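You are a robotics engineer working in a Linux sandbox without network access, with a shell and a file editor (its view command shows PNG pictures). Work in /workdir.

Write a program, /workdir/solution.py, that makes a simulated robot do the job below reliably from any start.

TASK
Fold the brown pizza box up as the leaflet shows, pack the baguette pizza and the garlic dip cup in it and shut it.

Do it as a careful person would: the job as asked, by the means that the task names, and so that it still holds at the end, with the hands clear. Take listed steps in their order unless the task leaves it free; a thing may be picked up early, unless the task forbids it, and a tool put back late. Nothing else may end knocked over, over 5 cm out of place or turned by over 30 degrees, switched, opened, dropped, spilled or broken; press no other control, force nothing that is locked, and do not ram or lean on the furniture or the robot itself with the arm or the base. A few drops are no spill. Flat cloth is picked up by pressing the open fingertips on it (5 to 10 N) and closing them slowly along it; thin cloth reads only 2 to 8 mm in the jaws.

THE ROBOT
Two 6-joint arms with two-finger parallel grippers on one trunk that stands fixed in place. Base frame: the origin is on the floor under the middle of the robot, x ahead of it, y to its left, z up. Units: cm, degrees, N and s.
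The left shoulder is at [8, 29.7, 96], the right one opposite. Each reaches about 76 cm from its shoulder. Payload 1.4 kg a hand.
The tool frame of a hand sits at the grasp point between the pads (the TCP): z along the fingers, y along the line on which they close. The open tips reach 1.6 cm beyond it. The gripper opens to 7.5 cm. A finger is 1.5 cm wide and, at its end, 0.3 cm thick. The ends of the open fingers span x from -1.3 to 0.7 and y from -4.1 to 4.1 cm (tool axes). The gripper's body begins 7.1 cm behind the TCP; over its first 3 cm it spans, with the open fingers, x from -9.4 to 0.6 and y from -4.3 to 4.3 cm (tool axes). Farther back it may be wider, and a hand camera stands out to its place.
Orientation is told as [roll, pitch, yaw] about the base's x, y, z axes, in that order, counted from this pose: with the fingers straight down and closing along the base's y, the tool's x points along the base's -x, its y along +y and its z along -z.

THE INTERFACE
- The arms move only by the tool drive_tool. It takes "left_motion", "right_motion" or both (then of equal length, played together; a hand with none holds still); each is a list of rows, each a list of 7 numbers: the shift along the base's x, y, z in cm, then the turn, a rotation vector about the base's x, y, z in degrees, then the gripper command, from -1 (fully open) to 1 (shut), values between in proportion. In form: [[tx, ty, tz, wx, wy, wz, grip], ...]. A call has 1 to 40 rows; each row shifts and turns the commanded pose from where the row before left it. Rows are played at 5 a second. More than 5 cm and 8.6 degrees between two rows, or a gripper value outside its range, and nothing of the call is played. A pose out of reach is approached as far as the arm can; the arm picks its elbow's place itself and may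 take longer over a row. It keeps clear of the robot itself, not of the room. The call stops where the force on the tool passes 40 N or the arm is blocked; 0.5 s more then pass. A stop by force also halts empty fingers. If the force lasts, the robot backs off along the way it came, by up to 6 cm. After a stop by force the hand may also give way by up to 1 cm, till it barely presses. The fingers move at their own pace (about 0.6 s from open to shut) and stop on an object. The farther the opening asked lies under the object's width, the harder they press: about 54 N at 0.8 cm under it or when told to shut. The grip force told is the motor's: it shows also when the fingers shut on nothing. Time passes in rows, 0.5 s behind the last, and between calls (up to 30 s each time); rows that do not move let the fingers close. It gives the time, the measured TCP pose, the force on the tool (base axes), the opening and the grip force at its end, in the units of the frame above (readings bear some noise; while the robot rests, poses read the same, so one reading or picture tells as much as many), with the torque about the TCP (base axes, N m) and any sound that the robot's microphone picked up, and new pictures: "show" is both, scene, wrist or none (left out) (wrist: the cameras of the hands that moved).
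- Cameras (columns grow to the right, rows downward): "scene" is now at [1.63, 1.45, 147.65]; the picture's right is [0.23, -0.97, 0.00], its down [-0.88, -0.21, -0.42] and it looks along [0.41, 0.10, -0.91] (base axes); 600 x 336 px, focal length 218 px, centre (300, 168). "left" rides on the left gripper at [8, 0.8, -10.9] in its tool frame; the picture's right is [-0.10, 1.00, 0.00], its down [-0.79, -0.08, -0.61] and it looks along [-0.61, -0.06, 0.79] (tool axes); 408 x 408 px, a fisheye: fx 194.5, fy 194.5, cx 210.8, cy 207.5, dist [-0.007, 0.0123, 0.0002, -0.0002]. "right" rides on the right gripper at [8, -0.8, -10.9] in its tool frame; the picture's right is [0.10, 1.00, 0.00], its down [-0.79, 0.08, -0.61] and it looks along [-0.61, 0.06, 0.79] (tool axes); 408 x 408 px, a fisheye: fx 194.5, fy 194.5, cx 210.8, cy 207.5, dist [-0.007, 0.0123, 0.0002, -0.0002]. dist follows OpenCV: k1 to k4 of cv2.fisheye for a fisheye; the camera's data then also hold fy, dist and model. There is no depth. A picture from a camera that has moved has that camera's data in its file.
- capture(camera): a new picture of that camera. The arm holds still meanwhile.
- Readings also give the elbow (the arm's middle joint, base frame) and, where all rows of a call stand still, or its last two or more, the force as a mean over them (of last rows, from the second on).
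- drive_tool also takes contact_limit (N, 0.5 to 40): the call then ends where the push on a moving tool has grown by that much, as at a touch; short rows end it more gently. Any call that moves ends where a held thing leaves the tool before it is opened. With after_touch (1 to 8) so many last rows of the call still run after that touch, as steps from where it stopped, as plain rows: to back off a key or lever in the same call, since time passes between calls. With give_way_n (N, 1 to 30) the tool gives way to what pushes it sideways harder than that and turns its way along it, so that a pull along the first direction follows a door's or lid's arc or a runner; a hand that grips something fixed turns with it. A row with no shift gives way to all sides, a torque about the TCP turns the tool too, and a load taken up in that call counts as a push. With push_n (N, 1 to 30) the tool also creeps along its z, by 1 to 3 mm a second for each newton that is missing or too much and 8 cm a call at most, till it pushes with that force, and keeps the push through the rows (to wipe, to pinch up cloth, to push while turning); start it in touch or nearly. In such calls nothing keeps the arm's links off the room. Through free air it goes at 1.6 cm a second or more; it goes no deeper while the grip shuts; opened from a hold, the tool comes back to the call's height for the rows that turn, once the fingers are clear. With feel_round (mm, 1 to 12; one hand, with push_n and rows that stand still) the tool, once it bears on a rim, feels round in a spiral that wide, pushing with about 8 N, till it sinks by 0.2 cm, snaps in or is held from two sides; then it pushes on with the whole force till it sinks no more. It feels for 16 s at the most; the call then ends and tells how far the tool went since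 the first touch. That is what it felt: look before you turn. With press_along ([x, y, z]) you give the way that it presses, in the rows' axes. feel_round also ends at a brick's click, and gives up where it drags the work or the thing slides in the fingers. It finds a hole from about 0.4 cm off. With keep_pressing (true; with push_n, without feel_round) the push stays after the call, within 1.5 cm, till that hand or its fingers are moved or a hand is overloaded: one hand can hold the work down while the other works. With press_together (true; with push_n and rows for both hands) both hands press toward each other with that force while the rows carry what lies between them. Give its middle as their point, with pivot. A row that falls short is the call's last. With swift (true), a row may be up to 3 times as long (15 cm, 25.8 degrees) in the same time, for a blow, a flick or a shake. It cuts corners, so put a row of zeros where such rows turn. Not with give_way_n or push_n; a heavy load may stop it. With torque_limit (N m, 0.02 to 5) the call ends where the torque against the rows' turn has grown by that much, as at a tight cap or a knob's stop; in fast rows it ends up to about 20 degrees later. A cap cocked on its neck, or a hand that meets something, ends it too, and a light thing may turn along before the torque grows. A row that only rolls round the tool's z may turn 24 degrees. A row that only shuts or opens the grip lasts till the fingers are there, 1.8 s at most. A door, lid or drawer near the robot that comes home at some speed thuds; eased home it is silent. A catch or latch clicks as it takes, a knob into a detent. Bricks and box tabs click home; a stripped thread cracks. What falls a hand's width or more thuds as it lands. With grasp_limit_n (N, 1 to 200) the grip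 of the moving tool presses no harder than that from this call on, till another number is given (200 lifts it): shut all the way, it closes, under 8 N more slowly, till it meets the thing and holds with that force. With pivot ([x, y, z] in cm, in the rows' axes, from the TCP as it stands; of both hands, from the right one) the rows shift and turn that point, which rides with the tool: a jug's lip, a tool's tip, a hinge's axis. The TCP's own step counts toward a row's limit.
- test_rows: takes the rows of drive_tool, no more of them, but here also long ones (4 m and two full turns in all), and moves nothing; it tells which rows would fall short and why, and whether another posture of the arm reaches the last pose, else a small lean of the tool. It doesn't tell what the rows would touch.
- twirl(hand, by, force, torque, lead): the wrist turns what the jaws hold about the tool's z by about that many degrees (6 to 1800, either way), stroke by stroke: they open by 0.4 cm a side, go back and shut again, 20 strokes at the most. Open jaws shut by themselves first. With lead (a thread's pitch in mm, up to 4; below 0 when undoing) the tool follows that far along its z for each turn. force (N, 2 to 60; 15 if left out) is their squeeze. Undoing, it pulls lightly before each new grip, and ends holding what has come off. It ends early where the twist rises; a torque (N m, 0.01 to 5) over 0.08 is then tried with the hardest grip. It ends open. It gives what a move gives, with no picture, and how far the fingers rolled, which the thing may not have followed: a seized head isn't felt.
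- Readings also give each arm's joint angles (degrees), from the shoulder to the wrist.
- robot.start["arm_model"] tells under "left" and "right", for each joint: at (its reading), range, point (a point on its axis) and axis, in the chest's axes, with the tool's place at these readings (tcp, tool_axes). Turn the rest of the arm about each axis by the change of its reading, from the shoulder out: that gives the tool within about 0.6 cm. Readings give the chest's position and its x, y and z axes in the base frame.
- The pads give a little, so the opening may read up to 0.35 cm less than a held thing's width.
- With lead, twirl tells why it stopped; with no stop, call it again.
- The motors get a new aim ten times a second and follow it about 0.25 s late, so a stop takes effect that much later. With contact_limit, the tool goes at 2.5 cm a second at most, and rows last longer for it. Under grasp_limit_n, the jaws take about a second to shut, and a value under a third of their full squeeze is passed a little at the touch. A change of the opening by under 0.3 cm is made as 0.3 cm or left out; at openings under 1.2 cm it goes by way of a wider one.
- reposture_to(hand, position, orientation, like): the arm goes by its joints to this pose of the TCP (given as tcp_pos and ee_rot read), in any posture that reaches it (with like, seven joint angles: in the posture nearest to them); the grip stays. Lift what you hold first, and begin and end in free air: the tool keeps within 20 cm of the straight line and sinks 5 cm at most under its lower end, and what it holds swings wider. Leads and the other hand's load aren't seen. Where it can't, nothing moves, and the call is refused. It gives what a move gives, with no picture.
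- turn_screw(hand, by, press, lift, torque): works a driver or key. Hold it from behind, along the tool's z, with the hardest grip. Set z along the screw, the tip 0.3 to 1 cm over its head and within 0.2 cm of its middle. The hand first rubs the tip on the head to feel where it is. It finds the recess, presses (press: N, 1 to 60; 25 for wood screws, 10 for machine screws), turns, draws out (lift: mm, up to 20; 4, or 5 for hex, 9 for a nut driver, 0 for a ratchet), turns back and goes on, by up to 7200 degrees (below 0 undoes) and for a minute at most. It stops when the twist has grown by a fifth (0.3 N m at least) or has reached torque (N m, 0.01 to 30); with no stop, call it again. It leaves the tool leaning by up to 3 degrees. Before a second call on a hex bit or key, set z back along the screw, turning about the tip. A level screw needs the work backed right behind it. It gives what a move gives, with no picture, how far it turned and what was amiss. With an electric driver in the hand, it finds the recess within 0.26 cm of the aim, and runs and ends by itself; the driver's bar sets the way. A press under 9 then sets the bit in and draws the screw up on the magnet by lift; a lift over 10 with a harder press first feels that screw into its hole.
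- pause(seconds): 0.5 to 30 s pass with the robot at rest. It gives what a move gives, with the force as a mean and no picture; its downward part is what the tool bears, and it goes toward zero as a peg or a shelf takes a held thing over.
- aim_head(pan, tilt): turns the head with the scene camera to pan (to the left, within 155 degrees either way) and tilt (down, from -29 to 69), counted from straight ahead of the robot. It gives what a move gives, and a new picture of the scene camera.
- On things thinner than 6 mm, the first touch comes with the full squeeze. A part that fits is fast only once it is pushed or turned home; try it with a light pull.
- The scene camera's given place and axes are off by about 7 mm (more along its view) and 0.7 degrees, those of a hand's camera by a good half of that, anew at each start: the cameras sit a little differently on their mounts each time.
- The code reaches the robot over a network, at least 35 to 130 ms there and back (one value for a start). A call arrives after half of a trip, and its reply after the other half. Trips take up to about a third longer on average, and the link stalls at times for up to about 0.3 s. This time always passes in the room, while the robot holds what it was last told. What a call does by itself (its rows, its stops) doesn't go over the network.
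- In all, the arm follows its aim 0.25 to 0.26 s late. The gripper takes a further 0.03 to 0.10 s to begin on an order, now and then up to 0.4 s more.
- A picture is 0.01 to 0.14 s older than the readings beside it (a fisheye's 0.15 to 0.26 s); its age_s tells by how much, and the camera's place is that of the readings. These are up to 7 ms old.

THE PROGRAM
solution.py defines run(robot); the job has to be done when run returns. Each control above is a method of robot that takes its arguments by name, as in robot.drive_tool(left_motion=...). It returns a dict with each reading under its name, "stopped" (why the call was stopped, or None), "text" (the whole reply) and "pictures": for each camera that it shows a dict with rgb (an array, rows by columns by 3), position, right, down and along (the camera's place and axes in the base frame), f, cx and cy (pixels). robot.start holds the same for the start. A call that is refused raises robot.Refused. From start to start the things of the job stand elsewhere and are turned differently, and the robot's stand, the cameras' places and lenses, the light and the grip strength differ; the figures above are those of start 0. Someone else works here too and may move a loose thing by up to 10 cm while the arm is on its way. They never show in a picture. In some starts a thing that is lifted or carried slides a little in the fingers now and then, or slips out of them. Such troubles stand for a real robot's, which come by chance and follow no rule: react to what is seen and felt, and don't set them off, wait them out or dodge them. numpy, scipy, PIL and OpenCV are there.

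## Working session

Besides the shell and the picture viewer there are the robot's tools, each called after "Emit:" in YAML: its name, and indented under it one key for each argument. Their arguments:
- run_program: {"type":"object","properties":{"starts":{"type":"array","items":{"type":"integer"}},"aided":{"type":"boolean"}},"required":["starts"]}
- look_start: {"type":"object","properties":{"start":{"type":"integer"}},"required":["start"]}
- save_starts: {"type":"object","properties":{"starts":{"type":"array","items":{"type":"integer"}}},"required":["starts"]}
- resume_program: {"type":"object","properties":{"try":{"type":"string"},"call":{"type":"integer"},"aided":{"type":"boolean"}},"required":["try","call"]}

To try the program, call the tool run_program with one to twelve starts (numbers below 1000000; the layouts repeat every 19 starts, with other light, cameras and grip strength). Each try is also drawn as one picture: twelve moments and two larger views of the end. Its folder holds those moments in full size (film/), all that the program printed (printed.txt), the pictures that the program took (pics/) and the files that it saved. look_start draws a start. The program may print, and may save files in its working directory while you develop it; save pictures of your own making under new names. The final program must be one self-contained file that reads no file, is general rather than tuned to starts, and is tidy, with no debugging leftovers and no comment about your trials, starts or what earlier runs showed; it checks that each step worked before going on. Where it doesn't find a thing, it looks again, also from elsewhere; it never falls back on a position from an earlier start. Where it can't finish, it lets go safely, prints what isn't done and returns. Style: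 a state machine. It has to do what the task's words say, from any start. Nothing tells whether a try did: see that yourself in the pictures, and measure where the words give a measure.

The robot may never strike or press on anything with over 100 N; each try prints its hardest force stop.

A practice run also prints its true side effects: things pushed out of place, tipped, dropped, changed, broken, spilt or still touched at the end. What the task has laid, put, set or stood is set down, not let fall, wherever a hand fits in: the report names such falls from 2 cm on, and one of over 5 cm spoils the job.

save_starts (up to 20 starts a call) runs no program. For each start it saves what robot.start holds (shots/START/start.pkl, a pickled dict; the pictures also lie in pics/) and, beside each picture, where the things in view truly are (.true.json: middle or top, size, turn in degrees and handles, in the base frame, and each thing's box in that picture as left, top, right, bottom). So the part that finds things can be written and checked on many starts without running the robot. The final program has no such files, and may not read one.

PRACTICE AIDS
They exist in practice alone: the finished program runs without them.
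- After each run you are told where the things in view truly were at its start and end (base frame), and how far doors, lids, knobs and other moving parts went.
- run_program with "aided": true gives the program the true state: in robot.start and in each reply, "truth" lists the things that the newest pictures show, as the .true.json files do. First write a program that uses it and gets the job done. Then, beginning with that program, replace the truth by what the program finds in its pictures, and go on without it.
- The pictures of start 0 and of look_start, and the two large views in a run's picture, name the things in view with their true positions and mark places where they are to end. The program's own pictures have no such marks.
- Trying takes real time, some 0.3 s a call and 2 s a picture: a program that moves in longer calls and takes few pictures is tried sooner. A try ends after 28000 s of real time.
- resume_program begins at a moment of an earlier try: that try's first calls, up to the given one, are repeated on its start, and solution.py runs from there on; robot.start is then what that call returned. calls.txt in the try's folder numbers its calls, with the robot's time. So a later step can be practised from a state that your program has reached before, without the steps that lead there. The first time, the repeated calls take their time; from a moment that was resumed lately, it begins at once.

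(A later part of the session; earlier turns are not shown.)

```bash
cd /workdir && cat src/e_bench.py src/f_moves.py src/g_fold.py
```

```text
# ---------------------------------------------------------------- finding the food, the table's edges and the clutter

class TopView:
    """A picture redrawn on a level plane; rows run along the base's x and columns along its y."""

    def __init__(self, sight, shot, level, low, high, cell):
        self.low, self.cell, self.camera = np.array(low, float), cell, sight.camera(shot)
        x, y = np.mgrid[low[0]:high[0]:cell, low[1]:high[1]:cell]
        self.points = np.stack([x, y, np.full(x.shape, level)], -1)
        self.pixels = shot.view.project(self.camera, self.points)

    def of(self, image):
        return np.float32(sample(np.float32(image), self.pixels))

    def spot(self, row, column):
        return self.low + self.cell * np.array([row, column])

    def hidden(self, balls, margin):
        near = self.points[::4, ::4]
        hidden = behind(balls, self.camera[:3, 3], near.reshape(-1, 3), margin).reshape(near.shape[:2])
        return np.kron(hidden, np.ones((4, 4), bool))[:self.points.shape[0], :self.points.shape[1]]


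def food_colour(view, name):
    """How much each pixel looks like this food, from 0 to 1."""
    red, blue = view.tint[..., 0], view.tint[..., 2]
    if name == 'cup':
        return np.clip((np.minimum(2 * red, blue) - .05) / .12, 0, 1)
    return np.clip(np.maximum((red - .2) / .1, (-blue - .32) / .08), 0, 1)


def food_template(food, yaw, cell, slant):
    """Positive over the food's outline as seen at this slant, negative in a band round it; the positive part sums to 1."""
    n = int((food.length / 2 + 2) / cell)
    outside = np.inf
    for rise in np.linspace(*food.coloured, 3) - np.mean(food.coloured):
        x, y = np.mgrid[-n:n + 1, -n:n + 1] * cell - rise * slant[:, None, None]
        along, across = x * cos(yaw) + y * sin(yaw), y * cos(yaw) - x * sin(yaw)
        outside = np.minimum(outside, np.hypot(np.maximum(abs(along) - (food.length - food.width) / 2, 0), across) - food.width / 2)
    template = np.clip(-(outside + .15) / .6, -1, 1) * np.clip((1.2 - outside) / .3, 0, 1)
    return np.float32(template / template[template > 0].sum())


def find_food(sight, shot, name, foot, near=None):
    """The pose of this food with its foot at that height, if the picture shows it."""
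    food, level = FOOD[name], foot + np.mean(FOOD[name].coloured)
    colour = food_colour(shot.view, name) * shot.view.clear
    low, high = ((15, -50), (85, 70)) if near is None else (near[:2] - 22, near[:2] + 22)
    yaw, slant = 0., np.zeros(2)
    for cell, turns in ((.4, np.arange(0, 180, 6.)), (.12, np.arange(-7.5, 8, 1.5))):
        top = TopView(sight, shot, level, low, high, cell)
        image, yaws = top.of(2 * colour - shot.view.clear), yaw + turns * (food.length > food.width)
        scores = np.array([cv2.filter2D(image, -1, food_template(food, yaw, cell, slant), borderType=cv2.BORDER_CONSTANT)
                           for yaw in np.unique(yaws)])
        k, *best = np.unravel_index(scores.argmax(), scores.shape)
        yaw, spot = yaws[k], top.spot(*best)
        slant = (spot - top.camera[:2, 3]) / (top.camera[2, 3] - level)
        low, high = spot - food.length / 2 - 3, spot + food.length / 2 + 3
    filled = cv2.filter2D(top.of(colour), -1, np.maximum(food_template(food, yaw, cell, slant), 0))[tuple(best)]
    return frame(turn(Z, yaw), [*spot, foot]) if filled > .5 and scores.max() > .55 else None


def first_line(steps, usable, start):
    """Going down the rows from `start`, the first one along which a brightness step runs."""
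    strength = np.array([np.percentile(row[ok], 40) if ok.sum() > 25 else 0 for row, ok in zip(abs(steps), usable)])
    for row in range(start, 2, -1):
        if strength[row] > max(.012, 5 * np.median(abs(steps[usable]))):
            return row - 3 + np.argmax(strength[row - 3:row + 1])
    return 0


def fence(points, eye, standing):
    """Spots along the rectangle round these points whose near or right side fits them best."""
    R = min((turn(Z, yaw)[:2, :2] for yaw in range(-30, 31, 2)), key=lambda R: min((points @ R).mean(0) - (points @ R).min(0)))
    points, eye = points @ R, eye @ R
    if standing:  # its upper parts only seem to lie far behind its foot
        depth = .65 * points[:, :1].min() + .35 * points[:, :1]
        points = eye + (points - eye) * (depth - eye[0]) / (points[:, :1] - eye[0])
    (x0, y0), (x1, y1) = points.min(0), points.max(0) + [10 * standing, 0]
    return np.array([point for point, _ in _along_rim([(x0, y0), (x1, y0), (x1, y1), (x0, y1)], 3, 0)]) @ R.T


def map_bench(sight, shot):
    """Finds the table's front and right edges, and puts spheres round the other things on it."""
    scene, view, cell = sight.scene, shot.view, .5
    top = TopView(sight, shot, scene.table, (14, -50), (88, 80), cell)
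    x, y = top.points[..., 0], top.points[..., 1]
    on_box = cv2.dilate(np.uint8(panel_at(place(inverse(scene.box), top.points)) >= 0), np.ones((9, 9)))
    bare = (on_box == 0) & ~top.hidden(shot.hiding, 1) & (top.of(view.inside) > .9)
    for ball in scene.food_balls():
        bare &= np.hypot(x - ball[0] - .7, y - ball[1]) > ball[3] + 2.5
    light = blur(top.of(view.light), .8)
    rightmost = min([scene.box[1, 3] - 12] + [pose[1, 3] - 1 for pose in scene.food.values()])
    row, column = np.int32(([scene.box[0, 3] - 4, rightmost] - top.low) / cell)
    right = first_line(np.gradient(light, axis=1).T, (bare & (x > x[row, 0]) & (x < 75)).T, column)
    front = first_line(np.gradient(light, axis=0), bare & (y > y[0, right]) & (y < 60), row)
    scene.front_edge, scene.right_edge = top.spot(front, right)

    bare &= (x > scene.front_edge + 5) & (y > scene.right_edge + 3)
    marks, printed = bare & (top.of(view.busy) > .05), bare & (top.of(view.card) > .6)
    count, things = cv2.connectedComponents(cv2.dilate(np.uint8(marks), np.ones((25, 25))))
    balls = [NOTHING]
    for k in range(1, count):
        if (marks & (things == k)).sum() * cell ** 2 > 20:
            standing = (printed & (things == k)).sum() * cell ** 2 > 20  # the leaflet, which leans back
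            spots = fence(top.points[marks & (things == k)][:, :2], top.camera[:2, 3], standing)
            for height in np.arange(1, 28 if standing else 5, 3.):
                balls.append(np.c_[spots + [.45 * height * standing, 0], np.tile([scene.table + height, 2.5], (len(spots), 1))])
    scene.clutter = np.vstack(balls)
    scene.clutter = scene.clutter[scene.clutter[:, 0] < 80]


# ---------------------------------------------------------------- moving about

class Setback(Exception):
    """A step did not go as planned; the state machine looks again and retries."""


Option = namedtuple('Option', 'hand move cost')  # a move has outline(), the goals that stand for the whole of it


def other(hand):
    return HANDS[hand == 'left']


def grip_axes(closing, lean=0., roll=0., flip=1):
    """Tool axes with the fingers down and closing along the level direction `closing`.

    The hand then rolls about that direction and leans towards it; `flip` picks the camera's side.
    """
    along = unit(np.asarray(closing, float))
    aside = cross(Z, along)
    return turn(aside, lean) @ turn(along, roll) @ np.array([flip * aside, flip * along, -Z]).T


def lifted(pose, height):
    return frame(pose[:3, :3], pose[:3, 3] + height * Z)


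def between(A, B, t):
    step = t * step_between(A, B)
    return frame(Rotation.from_rotvec(step[3:], degrees=True).as_matrix() @ A[:3, :3], A[:3, 3] + step[:3])


def apart(A, B):
    """Distance and angle between two poses."""
    step = step_between(A, B)
    return np.linalg.norm(step[:3]), np.linalg.norm(step[3:])


def swept(option):
    """Spheres over all that the arm takes up during a move."""
    return np.vstack([np.vstack(arm_balls(option.hand, joints_of(option.hand, goal.pose), goal.width))
                      for goal in option.move.outline()])


class Viewpoint:
    """The open hand's camera looks along `sight` at a target, just beyond the fingertips."""

    def __init__(self, target, distance, sight, yaw):
        R = turn(cross(-Z, sight) + 1e-6 * X, np.degrees(np.arccos(-sight[2]))) @ turn(Z, yaw) @ FINGERS_DOWN @ turn(Y, 10)
        self.pose = frame(R, target - distance * sight - R @ CAMERA_AT)

    def outline(self):
        return [Goal(self.pose, OPEN)]


class Mover:
    """Judges poses and takes a hand through free air."""
    PARKED = {'left': np.array([50., -10, 100, 70, 0, 0]), 'right': np.array([-50., -10, 100, 70, 0, 0])}
    PACE = np.array([3, 3, 4, 6, 6, 8])  # joint steps of a route

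    def __init__(self, body, scene):
        self.body, self.scene = body, scene
        self.busy = set()

    def clearance(self, hand, q, width, obstacles):
        """Free space round the arm; the fingers may come down to the table."""
        hand_part, arm_part = arm_balls(hand, q, width)
        balls = np.vstack([hand_part, arm_part])
        bulky = balls[balls[:, 3] > 1]
        return min(gap(balls, obstacles), trunk_gap(hand_part) + 1, (bulky[:, 2] - bulky[:, 3]).min() - self.scene.table)

    def ease(self, hand, goals, obstacles, enough=-np.inf, snug=NOTHING):
        """How well the arm can do these goals: above 0 it can, and 1 is with room to spare.

        The fingers may come close to what is `snug`.
        """
        arm, worst = self.body.arms[hand], 1.
        for goal in goals:
            free = arm.command(goal.pose)
            loaded = free if goal.force is None else arm.command(goal.pose, goal.force, goal.at)
            worst = min(worst, (leeway(free) - 1) / 12, (leeway(loaded) - 1) / 12, (23 - abs(loaded - free).max()) / 3)
            if worst > enough:
                q = joints_of(hand, goal.pose)
                worst = min(worst, (self.clearance(hand, q, goal.width, obstacles) - .3) / 1.5,
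                            4 * gap(arm_balls(hand, q, goal.width)[0], snug))
            if worst <= enough:
                break
        return worst

    def choose(self, options, obstacles, snug=NOTHING, least=0.):
        """The option with the most ease less its cost, or None where none can be done."""
        best, best_score = None, -np.inf
        taken = np.vstack([obstacles] + [self.body.balls(hand) + [0, 0, 0, 1] for hand in self.busy])
        for option in sorted(options, key=lambda option: option.cost):
            if 1 - option.cost <= best_score:
                break
            ease = self.ease(option.hand, option.move.outline(), taken, max(best_score + option.cost, least), snug)
            if ease > least and ease - option.cost > best_score:
                best, best_score = option, ease - option.cost
        return best

    def way(self, hand, pose):
        """How many steps the arm is from a pose."""
        return abs((joints_of(hand, pose) - joints_of(hand, self.body.aim[hand])) / self.PACE).max()

    def _route(self, hand, start, end, width, obstacles):
        """Joint angles from start to end, over the lowest arch that is clear."""
        ends = min(self.clearance(hand, q, width, obstacles) for q in (start, end))
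        lowest = min(links_of(hand, q).tool[2, 3] for q in (start, end))
        for rise, back in ((0, 0), (3, 0), (6, 0), (10, 0), (10, 8), (15, 0), (20, 0), (20, 12), (26, 6)):
            corners = [start]
            for q in (start, end) if rise else ():
                high = joints_of(hand, frame(np.eye(3), rise * Z - back * X) @ links_of(hand, q).tool)
                high[2], high[3] = max(high[2], FORE_BEND + 12), np.clip(high[3], -85, 85)
                corners.append(high)
            corners.append(end)
            route = [a + (b - a) * t for a, b in zip(corners, corners[1:])
                     for t in np.linspace(0, 1, int((abs(b - a) / self.PACE).max()) + 2)[1:]]
            if all(links_of(hand, q).tool[2, 3] >= min(lowest - .3, self.scene.table + 6)
                   and self.clearance(hand, q, width, obstacles) >= min(ends - .3, 2) for q in route):
                return route
        return None

    def travel(self, hand, pose, width=None, may_shoo=True):
        """Takes the hand through free air to a pose, moving the other arm aside if it is idle and in the way."""
        body, end = self.body, joints_of(hand, pose)
        may_shoo = may_shoo and other(hand) not in self.busy
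        for _ in range(4):
            obstacles = np.vstack([self.scene.obstacles(), body.balls(other(hand))])
            span = max(body.width(hand), width or 0)
            route = None
            if gap(np.vstack(arm_balls(hand, end, span)), body.balls(other(hand))) > (5 if may_shoo else .3):
                route = self._route(hand, body.joints(hand), end, span, obstacles)
            if route is None and may_shoo:
                self.park(other(hand))
                may_shoo = False
                continue
            if route is None:
                raise Setback('no free way for the %s hand' % hand)
            goals = [Goal(links_of(hand, q).tool, width) for q in route]
            if body.move(hand, *goals, speed=4.5, spin=8.4, wait=2) and not body.strayed(hand):
                return
        raise Setback('the %s hand does not get to its place' % hand)

    def park(self, hand):
        pose = links_of(hand, self.PARKED[hand]).tool
        if self.way(hand, pose) > 2:
            self.travel(hand, pose, may_shoo=False)


# ---------------------------------------------------------------- holding and sliding the box

def tip_goal(R, tip, force=None, width=0.):
    return Goal(frame(R, tip - TIP * R[:, 2]), width, force, tip)


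class Press:
    """Shut fingertips bear on a point with a force."""

    def __init__(self, R, point, force):
        self.R, self.point, self.force = R, point, force

    def hover(self):
        return tip_goal(self.R, self.point + 6 * Z)

    def landing(self):
        return [tip_goal(self.R, self.point + Z), tip_goal(self.R, self.point), tip_goal(self.R, self.point, self.force)]

    def leaving(self):
        return [tip_goal(self.R, self.point), self.hover()]

    def outline(self):
        return [self.hover(), self.landing()[-1]]


class Slide:
    """Both open fingertips press on the box's floor and draw it over the table."""
    PRESS, DRAG = 10., .35

    def __init__(self, start, end, spot, yaw, roll):
        self.grip = frame(grip_axes(turn(Z, yaw) @ Y, 0, roll), [*spot, CARD])
        self.start, self.end = start @ self.grip, end @ self.grip

    def goal(self, t, press=0., drag=0., lift=0.):
        tips = lifted(between(self.start, self.end, t), lift)
        way = self.end[:3, 3] - self.start[:3, 3]
        return tip_goal(tips[:3, :3], tips[:3, 3], press * (drag * way / max(np.linalg.norm(way), 1) - Z), OPEN)

    def box_at(self, t):
        return between(self.start, self.end, t) @ inverse(self.grip)

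    def hover(self):
        return self.goal(0, lift=6.5)

    def landing(self):
        return [self.goal(0, lift=1), self.goal(0), self.goal(0, self.PRESS)]

    def drawing(self):
        return [self.goal(t, self.PRESS, self.DRAG) for t in np.linspace(0, 1, 9)]

    def leaving(self):
        return [self.goal(1, self.PRESS / 2), self.goal(1), self.goal(1, lift=6.5)]

    def outline(self):
        return [self.hover(), *self.drawing()[::4], self.leaving()[-1]]

# ---------------------------------------------------------------- creasing a flap that lies on the table

Flap = namedtuple('Flap', 'middle outward length spread panels')
FLAPS = {'inner': Flap((0, -14.2), (0, -1), 4.33, 1.9, ('top', 'inner')),
         'flap': Flap((0, 32.), (0, 1), 3.35, 3, ('flap',))}
for _s, _tag in ((1, '+'), (-1, '-')):
    FLAPS['side' + _tag] = Flap((9.05 * _s, 0), (_s, 0), 4.3, 3.5, ('side' + _tag,))
    FLAPS['wing' + _tag] = Flap((8.58 * _s, 23.5), (_s, 0), 3.35, 3, ('wing' + _tag,))


class Stroke:
    """One bend of a flap by one hand.

    The inner fingertip pins the card to the table behind the crease. The outer finger takes the
    flap's edge, and the hand leans inwards about the inner tip while the jaws close. A flat flap
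    is lifted by friction alone, so it takes a few strokes, each from the bend that the last one left.
    """

    def __init__(self, box, flap, bend, goal, along, roll, flip, effort=1., most_lean=28.):
        self.length, self.bend, self.roll, self.flip, self.most_lean = flap.length, bend, roll, flip, most_lean
        self.effort, self.choices = effort, (along, roll, flip, effort)
        self.out = box[:3, :3] @ [*flap.outward, 0]
        self.crease = place(box, [*flap.middle, CARD]) + along * cross(Z, self.out)
        self.flat = bend < 11
        stiff = bend < 4.5 and len(flap.panels) == 1
        self.inset = 1. if stiff else min(6.9 - self.length * cos(bend), self.length * (.8 if bend < 44 else 1.3))
        self.inset = min(self.inset, 2.3) if self.flat else self.inset
        self.lean, self.skew = (-atan(CARD, self.length + self.inset) if self.flat else 0.), 0.
        self.end = min(goal, 30. if stiff else 60. if bend < 18 else 110. if bend < 44 else
                       132. if self.inset < self.length + .5 else 180.)
        self.squeeze = 15. if stiff else 12.
        self.tip = self.crease - self.inset * self.out
        self.last = self.lean, self.start_width()

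    def goal(self, lean, width, lift=0., down=0., inward=0., share=0., opening=None):
        """The hand with its inner tip `lift` over its place; the press acts at `share` of the way to the outer tip."""
        R = grip_axes(self.out, -lean - self.skew, self.roll, self.flip)
        across, at = self.flip * R[:, 1], self.tip + lift * Z
        return Goal(frame(R, at + across * width / 2 - TIP * R[:, 2]), width if opening is None else opening,
                    -self.effort * (down * Z + inward * self.out), at + share * width * across)

    def anchor(self, pose, width):
        """Counts on from where the inner tip has come down; two tips down also tell the hand's true lean."""
        self.tip = place(pose, [0, -self.flip * width / 2, TIP])
        self.inset = (self.crease - self.tip) @ self.out
        if self.flat:
            self.skew = np.clip(atan(self.flip * pose[2, 1], 1) + atan(CARD, width), -3, 3)

    def feel(self, pose, width):
        """With the edge between the jaws, their width tells how far the inner tip is from the crease."""
        self.tip = place(pose, [0, -self.flip * width / 2, TIP])
        self.inset = width + .1 - self.length * cos(self.bend)

    def gain(self):
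        """By how much more the flap should stay bent after the stroke."""
        return max(.6 * (self.end - 11) - self.bend, 0)

    def width_at(self, bend, lean):
        if bend - lean < 90:
            return self.length * cos(bend - lean) + self.inset * cos(lean) + CARD / 2 * sin(bend - lean)
        return (self.inset * sin(bend) + CARD) / sin(bend - lean)

    def lean_at(self, bend):
        """The lean at which the flap's edge stays on the same spot of the outer pad."""
        leans = np.linspace(-5, 60, 131)
        overlap = self.length * sin(bend - leans) - self.inset * sin(leans)
        first = self.length * sin(self.bend - self.lean) - self.inset * sin(self.lean)
        return np.interp(-first, -overlap, leans)

    def start_width(self):
        return min(OPEN, self.width_at(self.bend, self.lean) + .9)

    def hover(self):
        return self.goal(self.lean, self.start_width(), lift=self.length * sin(self.bend) + 1.5)

    def landing(self):
        width = self.start_width()
        return [self.goal(self.lean, width, lift=1), self.goal(self.lean, width),
                self.goal(self.lean, width, down=18, share=.5 if self.flat else 0)]

    def taking(self):
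        width = self.width_at(self.bend, self.lean)
        return [self.goal(self.lean, self.start_width(), down=23, inward=4, share=.25 * self.flat),
                self.goal(self.lean, width, down=23, inward=4, share=.25 * self.flat, opening=width - 1.2 * (self.bend < 35))]

    def bending(self):
        goals = []
        for bend in np.r_[[self.bend] * 3 * int(self.bend < 18), np.linspace(self.bend, self.end, 9)[1:]]:
            lean = self.lean_at(bend) if self.bend < 44 else self.most_lean * min(1, (bend - self.bend) / 40)
            if lean > self.most_lean + 2 and self.bend < 18:
                break
            lean = min(lean, self.most_lean)
            width, over = self.width_at(bend, lean), np.clip((bend - 115) / 35, 0, 1)
            goals.append(self.goal(lean, width, down=26 - 3 * over, inward=(5.5 if self.flat else 4.5) * (1 - .5 * over),
                                   share=-.15 + .85 * over, opening=max(width - (1.3 if self.bend < 18 else .6), 0)))
            self.last, reached = (lean, width), bend
        self.end = reached
        return goals

    def outline(self):
        return [self.landing()[-1], *self.bending()[::-3], self.hover()]

    def leaving(self):
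        """The tip keeps the card pinned until the flap has sprung back."""
        lean, width = self.last
        wide = min(OPEN, width + 4.5)
        opening = [self.goal(lean * (1 - .6 * t), width + (wide - width) * t, down=20) for t in (.25, .5, .75, 1, 1)]
        return opening + [self.goal(.4 * lean, wide), self.goal(.2 * lean, wide, lift=self.length + 1.5)]
```

```bash
cd /workdir && cat src/h_ears.py src/i_front.py src/j_lid.py src/k_food.py src/l_layout.py
```

```text
# ---------------------------------------------------------------- the ears

FINGER_HULL = np.array([(x, s * (.3 + .28 * up), TIP - up) for up in np.arange(0, 4.5, .25)
                        for x in np.linspace(.6, -.6 - .9 * up, 4) for s in (-1, 1)])


def free_axes(towards, leans):
    """Tool axes for shut fingers, leaning towards each of some level directions, with a cost for the lean."""
    for direction in towards:
        for lean in leans:
            for yaw in range(0, 360, 30):
                yield turn(cross(Z, direction), lean) @ grip_axes(turn(Z, yaw) @ Y), lean / 100


def blend(R0, R1, t):
    return Rotation.from_rotvec(np.clip(t, 0, 1) * Rotation.from_matrix(R1 @ R0.T).as_rotvec()).as_matrix() @ R0


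class EarSweep:
    """Shut fingertips take an ear round its crease, turning from the axes R0 to R1 on the way.

    At first they must push low and far out, or the soft side tips inwards and the ear digs into the card.
    """

    def __init__(self, scene, ear, end, R0, R1):
        s, e = (1 if ear[-1] == '+' else -1), (1 if ear[0] == 'b' else -1)
        side = scene.box @ panel_frames(scene.angles)['side' + ear[-1]]
        self.root = place(side, [10.2 * s, 9.22 * e, CARD / 2])
        self.along, self.inward, self.up = e * side[:3, 1], side[:3, 2], s * side[:3, 0]
        self.length = 4.87 if e > 0 else 5.45
        self.first, self.end, self.R0, self.R1 = min(scene.angles[ear], 70), end, R0, R1

    def touch(self, bend):
        """Axes, fingertip and push at this bend, and the height of the touch over its distance from the crease."""
        R = blend(self.R0, self.R1, (bend - 85) / 50)
        ray, normal = cos(bend) * self.along + sin(bend) * self.inward, cos(bend) * self.inward - sin(bend) * self.along
        radius = self.length - np.interp(bend, [80, 140], [1.3, 1.8])
        points = (FINGER_HULL - [0, 0, TIP]) @ R.T @ np.array([ray, self.up, normal]).T + [radius, 0, 0]
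        points = points[(points[:, 1] < 2.9) & (points[:, 0] < self.length)]
        out, height, stand_off = points[np.argmax(points[:, 2] - .03 * points[:, 1])]
        return R, self.root + radius * ray - (stand_off + CARD / 2) * normal, normal, (height + 1) / max(out, .5)

    def tipping(self):
        return np.mean([self.touch(bend)[3] for bend in (10, 35, 60, 85)])

    def goal(self, bend, clear=0., lift=0., push=0.):
        R, tip, normal, _ = self.touch(bend)
        return tip_goal(R, tip - clear * normal + lift * Z, push * normal)

    def starting(self):
        return [self.goal(self.first, 1.2, 4.5), self.goal(self.first, 1.2)] + [
            self.goal(bend, push=2) for bend in np.linspace(self.first, 85, 7)[1:]]

    def ending(self):
        return [self.goal(bend, push=2) for bend in np.linspace(85, self.end, 5)[1:]]

    def leaving(self):
        return [self.goal(self.end - 30), self.goal(self.end - 65, .5), self.goal(self.end - 65, .5, 5)]

    def outline(self):
        return [self.goal(self.first, 1.2), self.goal(85, push=2)] + (self.ending()[::-2] if self.end > 85 else [])


# ---------------------------------------------------------------- the front wall

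class Roll:
    """One hand raises the front wall and rolls the inner wall over it.

    Shut fingers slip under the inner wall's lifted edge and sweep it up. The jaws then open, so
    that one finger backs the front wall while the other turns the inner wall down and presses it home.
    """

    def __init__(self, box, roll, flip):
        self.box, self.roll, self.flip = box, roll, flip

    def goal(self, tip, lean, width=0., force=(0, 0), opening=None):
        """The inner fingertip at (v, z) = `tip`, the hand leaning outwards."""
        R = grip_axes(self.box[:3, 1], -lean, self.roll, self.flip)
        at = place(self.box, [0, *tip])
        return Goal(frame(R, at - self.flip * R[:, 1] * width / 2 - TIP * R[:, 2]), width if opening is None else opening,
                    self.box[:3, :3] @ [0, *force], at)

    def inner_tip(self, pose, width):
        return place(inverse(self.box) @ pose, [0, self.flip * width / 2, TIP])[1:]

    @staticmethod
    def on_inner_wall(front, over, off, radius=2.2):
        """A point `off` outside the inner wall, and the way to push there."""
        top = min(.78 * over, 90)
        point = np.array([-9.55, CARD / 2])
        for length, bend in ((4.32, front), (.68, front + top), (radius, front + over)):
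            point = point + length * np.array([-cos(bend), sin(bend)])
        push = np.array([sin(front + over), cos(front + over)])
        return point - off * push, push

    def turned(self, tip):
        """How far the inner wall is turned over if the fingertip rests on it."""
        overs = np.arange(10., 185, 2)
        behind = [(tip - point) @ push for point, push in (self.on_inner_wall(91, over, .25) for over in overs)]
        return overs[np.argmin(np.abs(behind))]

    def landing(self):
        return [self.goal((-20.2, height), 45) for height in (7, 1.3)] + [self.goal((-19.8, .3), 45), self.goal((-17.7, .3), 45, force=(2, 0))]

    def raising(self, first=5):
        goals = []
        for front in np.linspace(first, 90, 9):
            tip, push = self.on_inner_wall(front, 38, .3 + max(0, 45 - front) / 40, np.interp(front, [5, 50], [2.8, 2.6]))
            goals.append(self.goal(tip, 45, np.interp(front, [25, 70], [0, 4.8]), 4 * push))
        return goals

    def turning(self, over, force):
        lean = np.interp(over, [45, 90, 135, 160], [44, 26, 6, 0])
        tip, push = self.on_inner_wall(91, over, .25, 2.9)
        width = max((tip[0] + 9.85) / cos(lean), np.interp(over, [45, 100, 135], [4.8, 4.8, 0]))
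        held = np.clip((over - 90) / 30, 0, 1)
        return self.goal(tip, lean, width, (force * push[0] * (1 - held) + 2 * held, force * push[1]), width - .6 * (over > 125))

    def pinching(self, press=0., opening=0.):
        """The jaws hold the doubled wall low down."""
        return self.goal((-8.72 + opening / 2, 1.3), 0, .98 + opening, (0, -press), opening=.98 + opening if opening else 0.)

    def leaving(self):
        return [self.pinching()] + [self.pinching(opening=2.)] * 3 + [self.goal((-7.7, 8), 0, 3.)]

    def outline(self):
        return [*self.landing()[::3], self.raising()[-1], *[self.turning(over, 14) for over in (60, 100, 140, 175)], self.pinching(24)]



# ---------------------------------------------------------------- the lid

def lid_point(opened, along, off):
    """A point of the lid as (v, z), with the back wall and lid bent by `opened` in all; `off` counts inwards."""
    back = min(opened - np.clip(opened / 5, 0, 14), 90)
    hinge = np.array([9.55 + 4.32 * cos(back), CARD / 2 + 4.32 * sin(back)])
    return hinge + along * np.array([cos(opened), sin(opened)]) + off * np.array([-sin(opened), cos(opened)])


class LidLift:
    """Takes the flat lid by its flap and bends it up far enough to get behind it."""

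    def __init__(self, scene, top, roll, flip):
        self.box, self.flap, self.top, self.roll, self.flip = scene.box, scene.angles['flap'], top, roll, flip
        self.rest = .45 * (top - 25)

    def goal(self, opened, width, back_off=0.):
        R = grip_axes(self.box[:3, 1], 90 - self.flap - opened * .85, self.roll, self.flip)
        tip = place(self.box, [0, *lid_point(opened, 18.13 + cos(self.flap), sin(self.flap))])
        return Goal(frame(R, tip - (TIP + back_off) * R[:, 2]), width)

    def hover(self):
        return self.goal(0, 4., 4)

    def lifting(self):
        return [self.goal(opened, 0.) for opened in np.linspace(0, self.top, 10)[1:]]

    def lowering(self):
        return [self.goal(opened, 0.) for opened in np.linspace(self.top, self.rest, 7)[1:]]

    def leaving(self):
        return [self.goal(self.rest, 4.)] * 3 + [self.goal(self.rest, 4., 4)]

    def outline(self):
        return [self.hover(), *self.lifting()[::-3]]


class LidPush:
    """Shut fingers push the lid from behind."""

    def __init__(self, scene, end, roll, flip):
        self.box, self.first, self.end, self.roll, self.flip = scene.box, scene.opened(), end, roll, flip

    def goal(self, opened, push=0., aside=0., lift=0.):
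        lean = np.interp(opened, [20, 60, 100, 150, 180], [55, 52, 42, 30, 28])
        v, z = lid_point(opened, np.interp(opened, [60, 180], [15.3, 14.]), -np.interp(opened + lean, [70, 110], [2.6, .3]))
        return tip_goal(grip_axes(self.box[:3, 1], lean, self.roll, self.flip), place(self.box, [0, v + aside, max(z, .6) + lift]),
                        push * self.box[:3, :3] @ [0, -sin(opened), cos(opened)])

    def hover(self):
        return self.goal(self.first, aside=5, lift=2)

    def pushing(self):
        return [self.goal(self.first, aside=4)] + [self.goal(opened, 1.5) for opened in np.linspace(self.first, self.end, 14)]

    def leaving(self, rest):
        return [self.goal(opened) for opened in np.linspace(self.end - 6, rest, 6)] + [self.goal(rest, aside=5)]

    def outline(self):
        return [self.goal(self.first, aside=4), *[self.goal(opened) for opened in np.linspace(self.end, 60, 3)]]


# ---------------------------------------------------------------- carrying the food

def grasps(name):
    """Tool poses on a food in its own frame, each with a cost."""
    height = 1.9 if name == 'baguette' else 2.2
    for yaw in (0, 180) if name == 'baguette' else range(0, 360, 30):
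        for roll in (0, 15, -15, 30, -30, 45):
            for lean in (0, 10, -10):
                R = turn(Z, yaw) @ turn(X, lean) @ FINGERS_DOWN @ turn(Y, roll)
                yield frame(R, (height - abs(roll) / 90 + abs(lean) / 30) * Z), abs(roll) / 100 + abs(lean) / 25


class Carry:
    """Takes a food from one pose to another, as low as the things on the way allow."""

    def __init__(self, name, start, end, grasp):
        self.food, self.start, self.end, self.grasp = FOOD[name], start, end, grasp
        self.release = self.food.width + 1

    def at(self, pose, width=None, lift=0.):
        return Goal(lifted(pose @ self.grasp, lift), width)

    def hover(self):
        return self.at(self.start, OPEN, 5)

    def taking(self):
        return self.at(self.start, OPEN)

    def carrying(self, obstacles, last):
        """Goals up to the height `last` over the end."""
        count = int(max(np.array(apart(self.start, self.end)) / [2, 8])) + 2
        poses = [between(self.start, self.end, t) for t in np.linspace(0, 1, count)]
        poses = [lifted(pose, self.end[2, 3] - pose[2, 3]) for pose in poses]
        held = np.vstack([self.food.balls, np.c_[place(self.grasp, hand_balls(self.food.width)[:, :3]), hand_balls(0)[:, 3]]])
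        lifts = [next((lift for lift in (1.8, 3.8, 4.8) if gap(np.c_[place(lifted(pose, lift), held[:, :3]), held[:, 3]], obstacles) > 1), 5.6)
                 for pose in poses]
        return [self.at(pose, lift=max(lifts[max(k - 1, 0):k + 2] + [last * (k > count - 3)])) for k, pose in enumerate(poses)]

    def setting(self):
        return self.at(self.end, lift=.15)

    def leaving(self):
        return [self.at(self.end, self.release, .15)] * 4 + [self.at(self.end, self.release, 6)]

    def outline(self):
        return [self.taking(), self.at(self.end, self.release), self.hover(), self.leaving()[-1],
                self.at(between(self.start, self.end, .5), self.food.width, 5.5)]


# ---------------------------------------------------------------- sharing out the table

class Layout:
    """Finds places for the box, and for the loose food that is in the way there."""
    # Rectangles in the box's frame as (half width, from v, to v)
    BLANK = [(13.6, -15, 14.4), (9.3, -19.1, 35.6), (12.2, 14, 31.5)]
    WORK = [(15.5, -9, 31), (14, -16.5, 0), (9.5, -20, 37), (6.5, -28, 0)]
    BOX, BOX_WORK = [(9.6, -10, 35.6), (12.2, 14, 31.5)], [(11, -12, 37), (14, 14, 31), (5, -19, 0)]

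    def __init__(self, scene, loose):
        self.scene, self.loose = scene, loose
        self.own, self.work = (self.BLANK, self.WORK) if scene.angles['front'] < 70 else (self.BOX, self.BOX_WORK)
        self.low = scene.clutter[scene.clutter[:, 2] < scene.table + 2]
        self.spots = {name: self._spots(name) for name in loose}

    @staticmethod
    def outside(rectangles, box, points):
        """Seen from above, how far the points are outside the rectangles."""
        u, v = np.moveaxis((points[..., :2] - box[:2, 3]) @ box[:2, :2], -1, 0)
        offs = [(abs(u) - half, np.maximum(v0 - v, v - v1)) for half, v0, v1 in rectangles]
        return np.min([np.hypot(np.maximum(a, 0), np.maximum(b, 0)) + np.minimum(np.maximum(a, b), 0) for a, b in offs], 0)

    @staticmethod
    def spine(name, pose):
        """Points along a food's middle; it reaches half its width beyond them."""
        half = (FOOD[name].length - FOOD[name].width) / 2
        return place(pose, np.outer(np.linspace(-half, half, 5), X))[:, :2]

    def _spots(self, name):
        """Poses on the free table, with their spines and their margins to the edges and the clutter."""
        scene, radius = self.scene, FOOD[name].width / 2
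        grid = np.mgrid[28:67:1.5, scene.right_edge + radius + .8:14:1.2, 0:180:30 if name == 'baguette' else 180]
        poses = np.array([frame(turn(Z, yaw), [x, y, scene.table]) for x, y, yaw in grid.reshape(3, -1).T])
        spines = np.array([self.spine(name, pose) for pose in poses])
        from_clutter = cdist(spines.reshape(-1, 2), self.low[:, :2]).min(1, initial=99).reshape(-1, 5) - 4
        margins = np.minimum((spines - [scene.front_edge + .5, scene.right_edge]).min(2) + .5, from_clutter).min(1) - radius
        return poses[margins > 1], spines[margins > 1], margins[margins > 1]

    def _leeway(self, name, spines, station):
        """How far a food is from the work at the station and from the box's way there."""
        ways = [self.outside(self.own, between(self.scene.box, station, t), spines) for t in (.33, .67)]
        return np.min([self.outside(self.work, station, spines), *ways], 0).min(-1) - FOOD[name].width / 2

    def _places(self, name, station, others):
        """Poses for a food, the cheapest first, that keep off the spines of the others."""
        poses, spines, margins = self.spots[name]
        margins = np.minimum(margins, self._leeway(name, spines, station) + .2)
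        margins = np.minimum(margins, self.outside(self.own, self.scene.box, spines).min(1) - 2.9)
        for spine in others:
            margins = np.minimum(margins, np.linalg.norm(spines[:, :, None] - spine, axis=-1).min((1, 2)) - 6.8)
        costs = (np.linalg.norm(poses[:, :2, 3] - self.scene.food[name][:2, 3], axis=1) / 60
                 + np.maximum(poses[:, 0, 3] - 55, 0) / 25 + np.maximum(2.5 - margins, 0) / 5)
        return [(poses[k], costs[k]) for k in np.argsort(costs) if margins[k] > .7]

    def clearing(self, station):
        """The cost of clearing a station, and the moves for it: each a food with the places that it may go to."""
        now = {name: self.spine(name, self.scene.food[name]) for name in self.loose}
        in_the_way = [name for name in self.loose if self._leeway(name, now[name], station) < 0]
        if not in_the_way:
            return 0, []
        plans = [(np.inf, [])]
        for order in [in_the_way[:1]] * (len(in_the_way) == 1) + [self.loose, self.loose[::-1]] * (len(self.loose) > 1):
            ends, moves = {name: now[name] for name in self.loose if name not in order}, {}
            for name in sorted(order):  # the long baguette has the first choice
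                earlier = [now[n] for n in order[order.index(name) + 1:]]
                moves[name] = self._places(name, station, [*ends.values(), *earlier])
                if not moves[name]:
                    break
                ends[name] = self.spine(name, moves[name][0][0])
            else:
                plans.append((sum(1 + moves[name][0][1] for name in order), [(name, moves[name]) for name in order]))
        return min(plans, key=lambda plan: plan[0])

    def stations(self, near):
        """Places for the box that the table bears and that can be cleared, the best first."""
        scene, found = self.scene, []
        for x, y, yaw in np.mgrid[34:50:1., 5:22:2., -6:20:4.].reshape(3, -1).T:
            pose = frame(turn(Z, yaw), [x, y, scene.table])
            pinned = place(pose, [(-7.5, 0, 0), (-7, 23.5, 0), (0, self.own[1][1] - 1.5, 0)])
            if pinned[:, 0].min() > scene.front_edge + 1 and pinned[2, 1] > scene.right_edge + 1:
                cramped = max(2 - self.outside(self.work, pose, self.low).min(initial=99), 0)
                found.append((np.linalg.norm(([x, y, yaw] - near) * [1, .5, .35]) + 3 * cramped, pose))
        found = sorted(found, key=lambda pair: pair[0])[:180]
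        found = [(cost + self.clearing(pose)[0], pose) for cost, pose in found]
        return [pose for cost, pose in sorted(found, key=lambda pair: pair[0]) if cost < np.inf]
```

```bash
cd /workdir && cat src/m_work.py
```

```text
# ---------------------------------------------------------------- working by sight

def slanted(azimuth, slant):
    return np.array([sin(slant) * cos(azimuth), sin(slant) * sin(azimuth), -cos(slant)])


class Worker:
    """The skills that the steps of the job share: looking, holding, sliding the box and carrying food."""

    def __init__(self, robot):
        self.body, self.scene = Body(robot), Scene()
        self.sight, self.mover = Sight(self.body, self.scene), Mover(self.body, self.scene)
        self.holding = {}
        self.packed = []

    # Looking

    def look(self, camera):
        shot = self.sight.shoot(camera)
        return shot if self.sight.observe(shot) else None

    def view(self, hands, target, distance, sights, yaws=range(-90, 91, 30)):
        """Takes a hand to where it sees the target along one of the sights, each given with its cost."""
        options = [Option(hand, view, cost + self.mover.way(hand, view.pose) / 60 + abs(yaw - np.mean(yaws)) / 400)
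                   for sight, cost in sights for yaw in yaws for view in [Viewpoint(target, distance, sight, yaw)]
                   for hand in hands if hand not in self.mover.busy and view.pose[2, 3] > self.scene.table + 5]
        option = self.mover.choose(options, self.scene.obstacles() + [0, 0, 0, 1.5])
        if option:
            self.mover.travel(option.hand, option.move.pose, OPEN)
        return option

    def inspect(self, *names, within=2., hands=HANDS):
        """Measures folds, from other places too if one picture leaves them in doubt."""
        used = []
        for _ in range(2 + len(names)):
            name = max(names, key=self.sight.spread)
            if self.sight.spread(name) < within:
                return
            target = place(self.scene.box @ panel_frames(self.scene.angles)[name], SCATTER[name].mean(0))
            sights = [-Z] + [slanted(azimuth, slant) for azimuth in range(0, 360, 45) for slant in (20, 40)]
            marks = np.array([self.sight.telling(target - 23 * sight, name) for sight in sights])
            costs = 1 - marks / marks.max() + [sum(np.linalg.norm(sight - s) < .4 for n, s in used if n == name) / 2 for sight in sights]
            option = self.view(hands, target, 23, list(zip(sights, costs)))
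            if option is None:
                break
            used.append((name, option.move.pose[:3, :3] @ turn(Y, -10)[:, 2]))
            self.look(option.hand)
        if max(map(self.sight.spread, names)) > 2 * within:
            raise Setback('cannot see how the %s stands' % name)

    def approach(self, hand, goal):
        """Goes to hover over the box and takes its bearings from there; tells whether the box is still in its place."""
        before = self.scene.box
        self.mover.travel(hand, goal.pose, goal.width)
        if not self.look(hand) and not self.look('scene'):
            raise Setback('the box is not where it was')
        shift, spin = apart(before, self.scene.box)
        return shift < 1.5 and spin < 4

    def spot_food(self, shot):
        for name in FOOD:
            pose = find_food(self.sight, shot, name, self.scene.table + CARD * (name in self.packed))
            if pose is not None:
                self.scene.food[name] = pose

    def find_closely(self, name):
        """Measures a food from above with a hand's camera."""
        for attempt in range(3):
            if attempt or name not in self.scene.food:
                self.scene.food.pop(name, None)
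                for hand in HANDS:
                    self.mover.park(hand)
                self.body.aim_head(*HEAD_VIEWS[attempt])
                self.spot_food(self.sight.shoot('scene'))
            if name in self.scene.food:
                spot = self.scene.food[name][:3, 3]
                sights = [(-Z, 0)] + [(slanted(azimuth, slant), slant / 80) for azimuth in range(-90, 91, 45) for slant in (20, 40)]
                option = self.view(HANDS, spot, 25, sights)
                if option and self.see_food(option.hand, name, spot) is not None:
                    return self.scene.food[name]
        raise Setback('the %s is not in sight' % name)

    def see_food(self, hand, name, near):
        shot = self.sight.shoot(hand)
        self.sight.observe(shot, span=0)
        inside = abs(place(inverse(self.scene.box), near)[:2]).max() < 9
        pose = find_food(self.sight, shot, name, self.scene.table + CARD * inside, near)
        if pose is not None:
            self.scene.food[name] = pose
        return pose

    # Holding the box

    def own_side(self, hand):
        """The ways from the box to this hand's end of it and to its shoulder."""
        box = self.scene.box
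        return [(1 if hand == 'left' else -1) * box[:3, 1], unit((SHOULDER[hand] - box[:3, 3]) * [1, 1, 0])]

    def plan_hold(self, hand, spots, force, avoid, least):
        options = [Option(hand, Press(R, place(self.scene.box, [*spot, CARD]), force), cost + .1 * k)
                   for k, spot in enumerate(spots) for R, cost in free_axes(self.own_side(hand), (20, 35))]
        return self.mover.choose(options, np.vstack([self.scene.obstacles(), avoid]), least=least)

    def hold(self, option):
        hand, press = option.hand, option.move
        self.mover.travel(hand, press.hover().pose, 0.)
        self.holding[hand] = press
        self.mover.busy.add(hand)
        self.body.move(hand, press.landing()[0], speed=2.5)
        if not self.body.move(hand, *press.landing()[1:], speed=.7, wait=1):
            raise Setback('the %s hand cannot hold the box down' % hand)

    def let_go(self):
        for hand in list(self.holding):
            self.body.move(hand, *self.holding.pop(hand).leaving())
            self.mover.busy.discard(hand)

    # Placing the box

    def plan_slide(self, station):
        scene = self.scene
        options = [Option(hand, Slide(scene.box, station, spot, yaw, roll), abs(roll) / 60 + abs(spot[1] - 4) / 30 + abs(spot[0]) / 15)
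                   for hand in HANDS for spot in ((0, 4), (0, 0), (3, 4), (-3, 4))
                   for yaw in range(-120, 121, 30) for roll in (0, 15, -15, 30)]
        return self.mover.choose(options, np.vstack([scene.food_balls(), scene.clutter]))

    def slide(self, station):
        """Draws the box to a station, after taking the food out of its way."""
        for _ in range(5):
            shift, spin = apart(self.scene.box, station)
            self.clear(station)
            if shift < 1 and spin < 2.5:
                return
            option = self.plan_slide(station) or self.plan_slide(between(self.scene.box, station, .5))
            if option is None:
                raise Setback('cannot slide the box')
            hand, slide = option.hand, option.move
            if not self.approach(hand, slide.hover()):
                continue
            slide.start = self.scene.box @ slide.grip
            self.body.move(hand, slide.landing()[0], speed=2.5)
            if self.body.move(hand, *slide.landing()[1:], speed=.7, wait=1):
                self.body.move(hand, *slide.drawing(), speed=1, spin=2, wait=2)
            self.body.move(hand, *slide.leaving(), wait=1)
            self.sight.box_may_move(1 + shift / 10, 2 + spin / 5, slide.box_at(1))
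            if not self.look('scene') and not self.look(hand):
                raise Setback('lost sight of the box')
            self.look(hand)

    def planned(self, planner):
        """The planner's choice; if the arms cannot do it here, the box is first slid to where they can."""
        for _ in range(3):
            plan = planner(0.)
            if plan:
                return plan
            here, station = self.scene.box, None
            for self.scene.box in self.layout().stations(np.r_[here[:2, 3], atan(here[1, 0], here[0, 0])])[:180:3]:
                if planner(.35):
                    station = self.scene.box
                    break
            self.scene.box = here
            if station is None:
                break
            self.slide(station)
        raise Setback('the arms cannot reach for the next move')

    # Carrying food

    def layout(self):
        return Layout(self.scene, [name for name in self.scene.food if name not in self.packed])

    def clear(self, station):
        """Sets aside the food that is in the way of the work at this station."""
        for _ in range(4):
            moves = self.layout().clearing(station)[1]
            if not moves:
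                return
            name, places = moves[0]
            self.find_closely(name)
            self.carry(name, places[:6] + places[6::len(places) // 12 + 1])

    def carry(self, name, places):
        """Picks a food up and sets it down at one of the places, each given with its cost."""
        scene, body, food = self.scene, self.body, FOOD[name]
        start = scene.food[name]
        options = []
        for hand in HANDS:
            for grasp, cost in grasps(name):
                if self.mover.ease(hand, [Goal(start @ grasp, OPEN)], scene.clutter, 0) > 0:
                    options += [Option(hand, Carry(name, start, end, grasp), cost + extra + apart(start, end)[1] / 400)
                                for pose, extra in places for yaw in range(0, 360, 180 if name == 'baguette' else 30)
                                for end in [pose @ frame(turn(Z, yaw), 0 * Z)] if apart(start, end)[1] < 130]
        option = self.mover.choose(options, scene.clutter, np.vstack([scene.box_balls(), scene.food_balls([name])]))
        if option is None:
            raise Setback('no way to carry the ' + name)
        hand, carry = option.hand, option.move
        self.mover.travel(hand, carry.hover().pose, OPEN)
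        seen = self.see_food(hand, name, start[:3, 3])
        if seen is not None and apart(start, seen)[1] > 90:
            seen = seen @ frame(turn(Z, 180), 0 * Z)
        if seen is None or apart(start, seen)[0] > 2 or apart(start, seen)[1] > 12:
            raise Setback('the %s has been moved' % name)
        carry.start = seen
        body.move(hand, carry.hover(), carry.at(seen, OPEN, 2.5))
        if not body.move(hand, carry.taking(), speed=.8, wait=1):
            raise Setback('the fingers do not get round the ' + name)
        body.move(hand, Goal(width=0.), wait=7, grasp_limit_n=food.squeeze)
        self.check_held(hand, name)
        del scene.food[name]
        body.move(hand, *carry.carrying(scene.obstacles(), 1.8), speed=1.5, spin=6, wait=2)
        self.check_held(hand, name)
        body.move(hand, carry.setting(), speed=.8, wait=2)
        body.move(hand, *carry.leaving(), wait=1)
        scene.food[name] = carry.end
        self.see_food(hand, name, carry.end[:3, 3])

    def check_held(self, hand, name):
        if abs(self.body.width(hand) - FOOD[name].width + .3) > 1:
            raise Setback('the %s is not in the fingers' % name)
```

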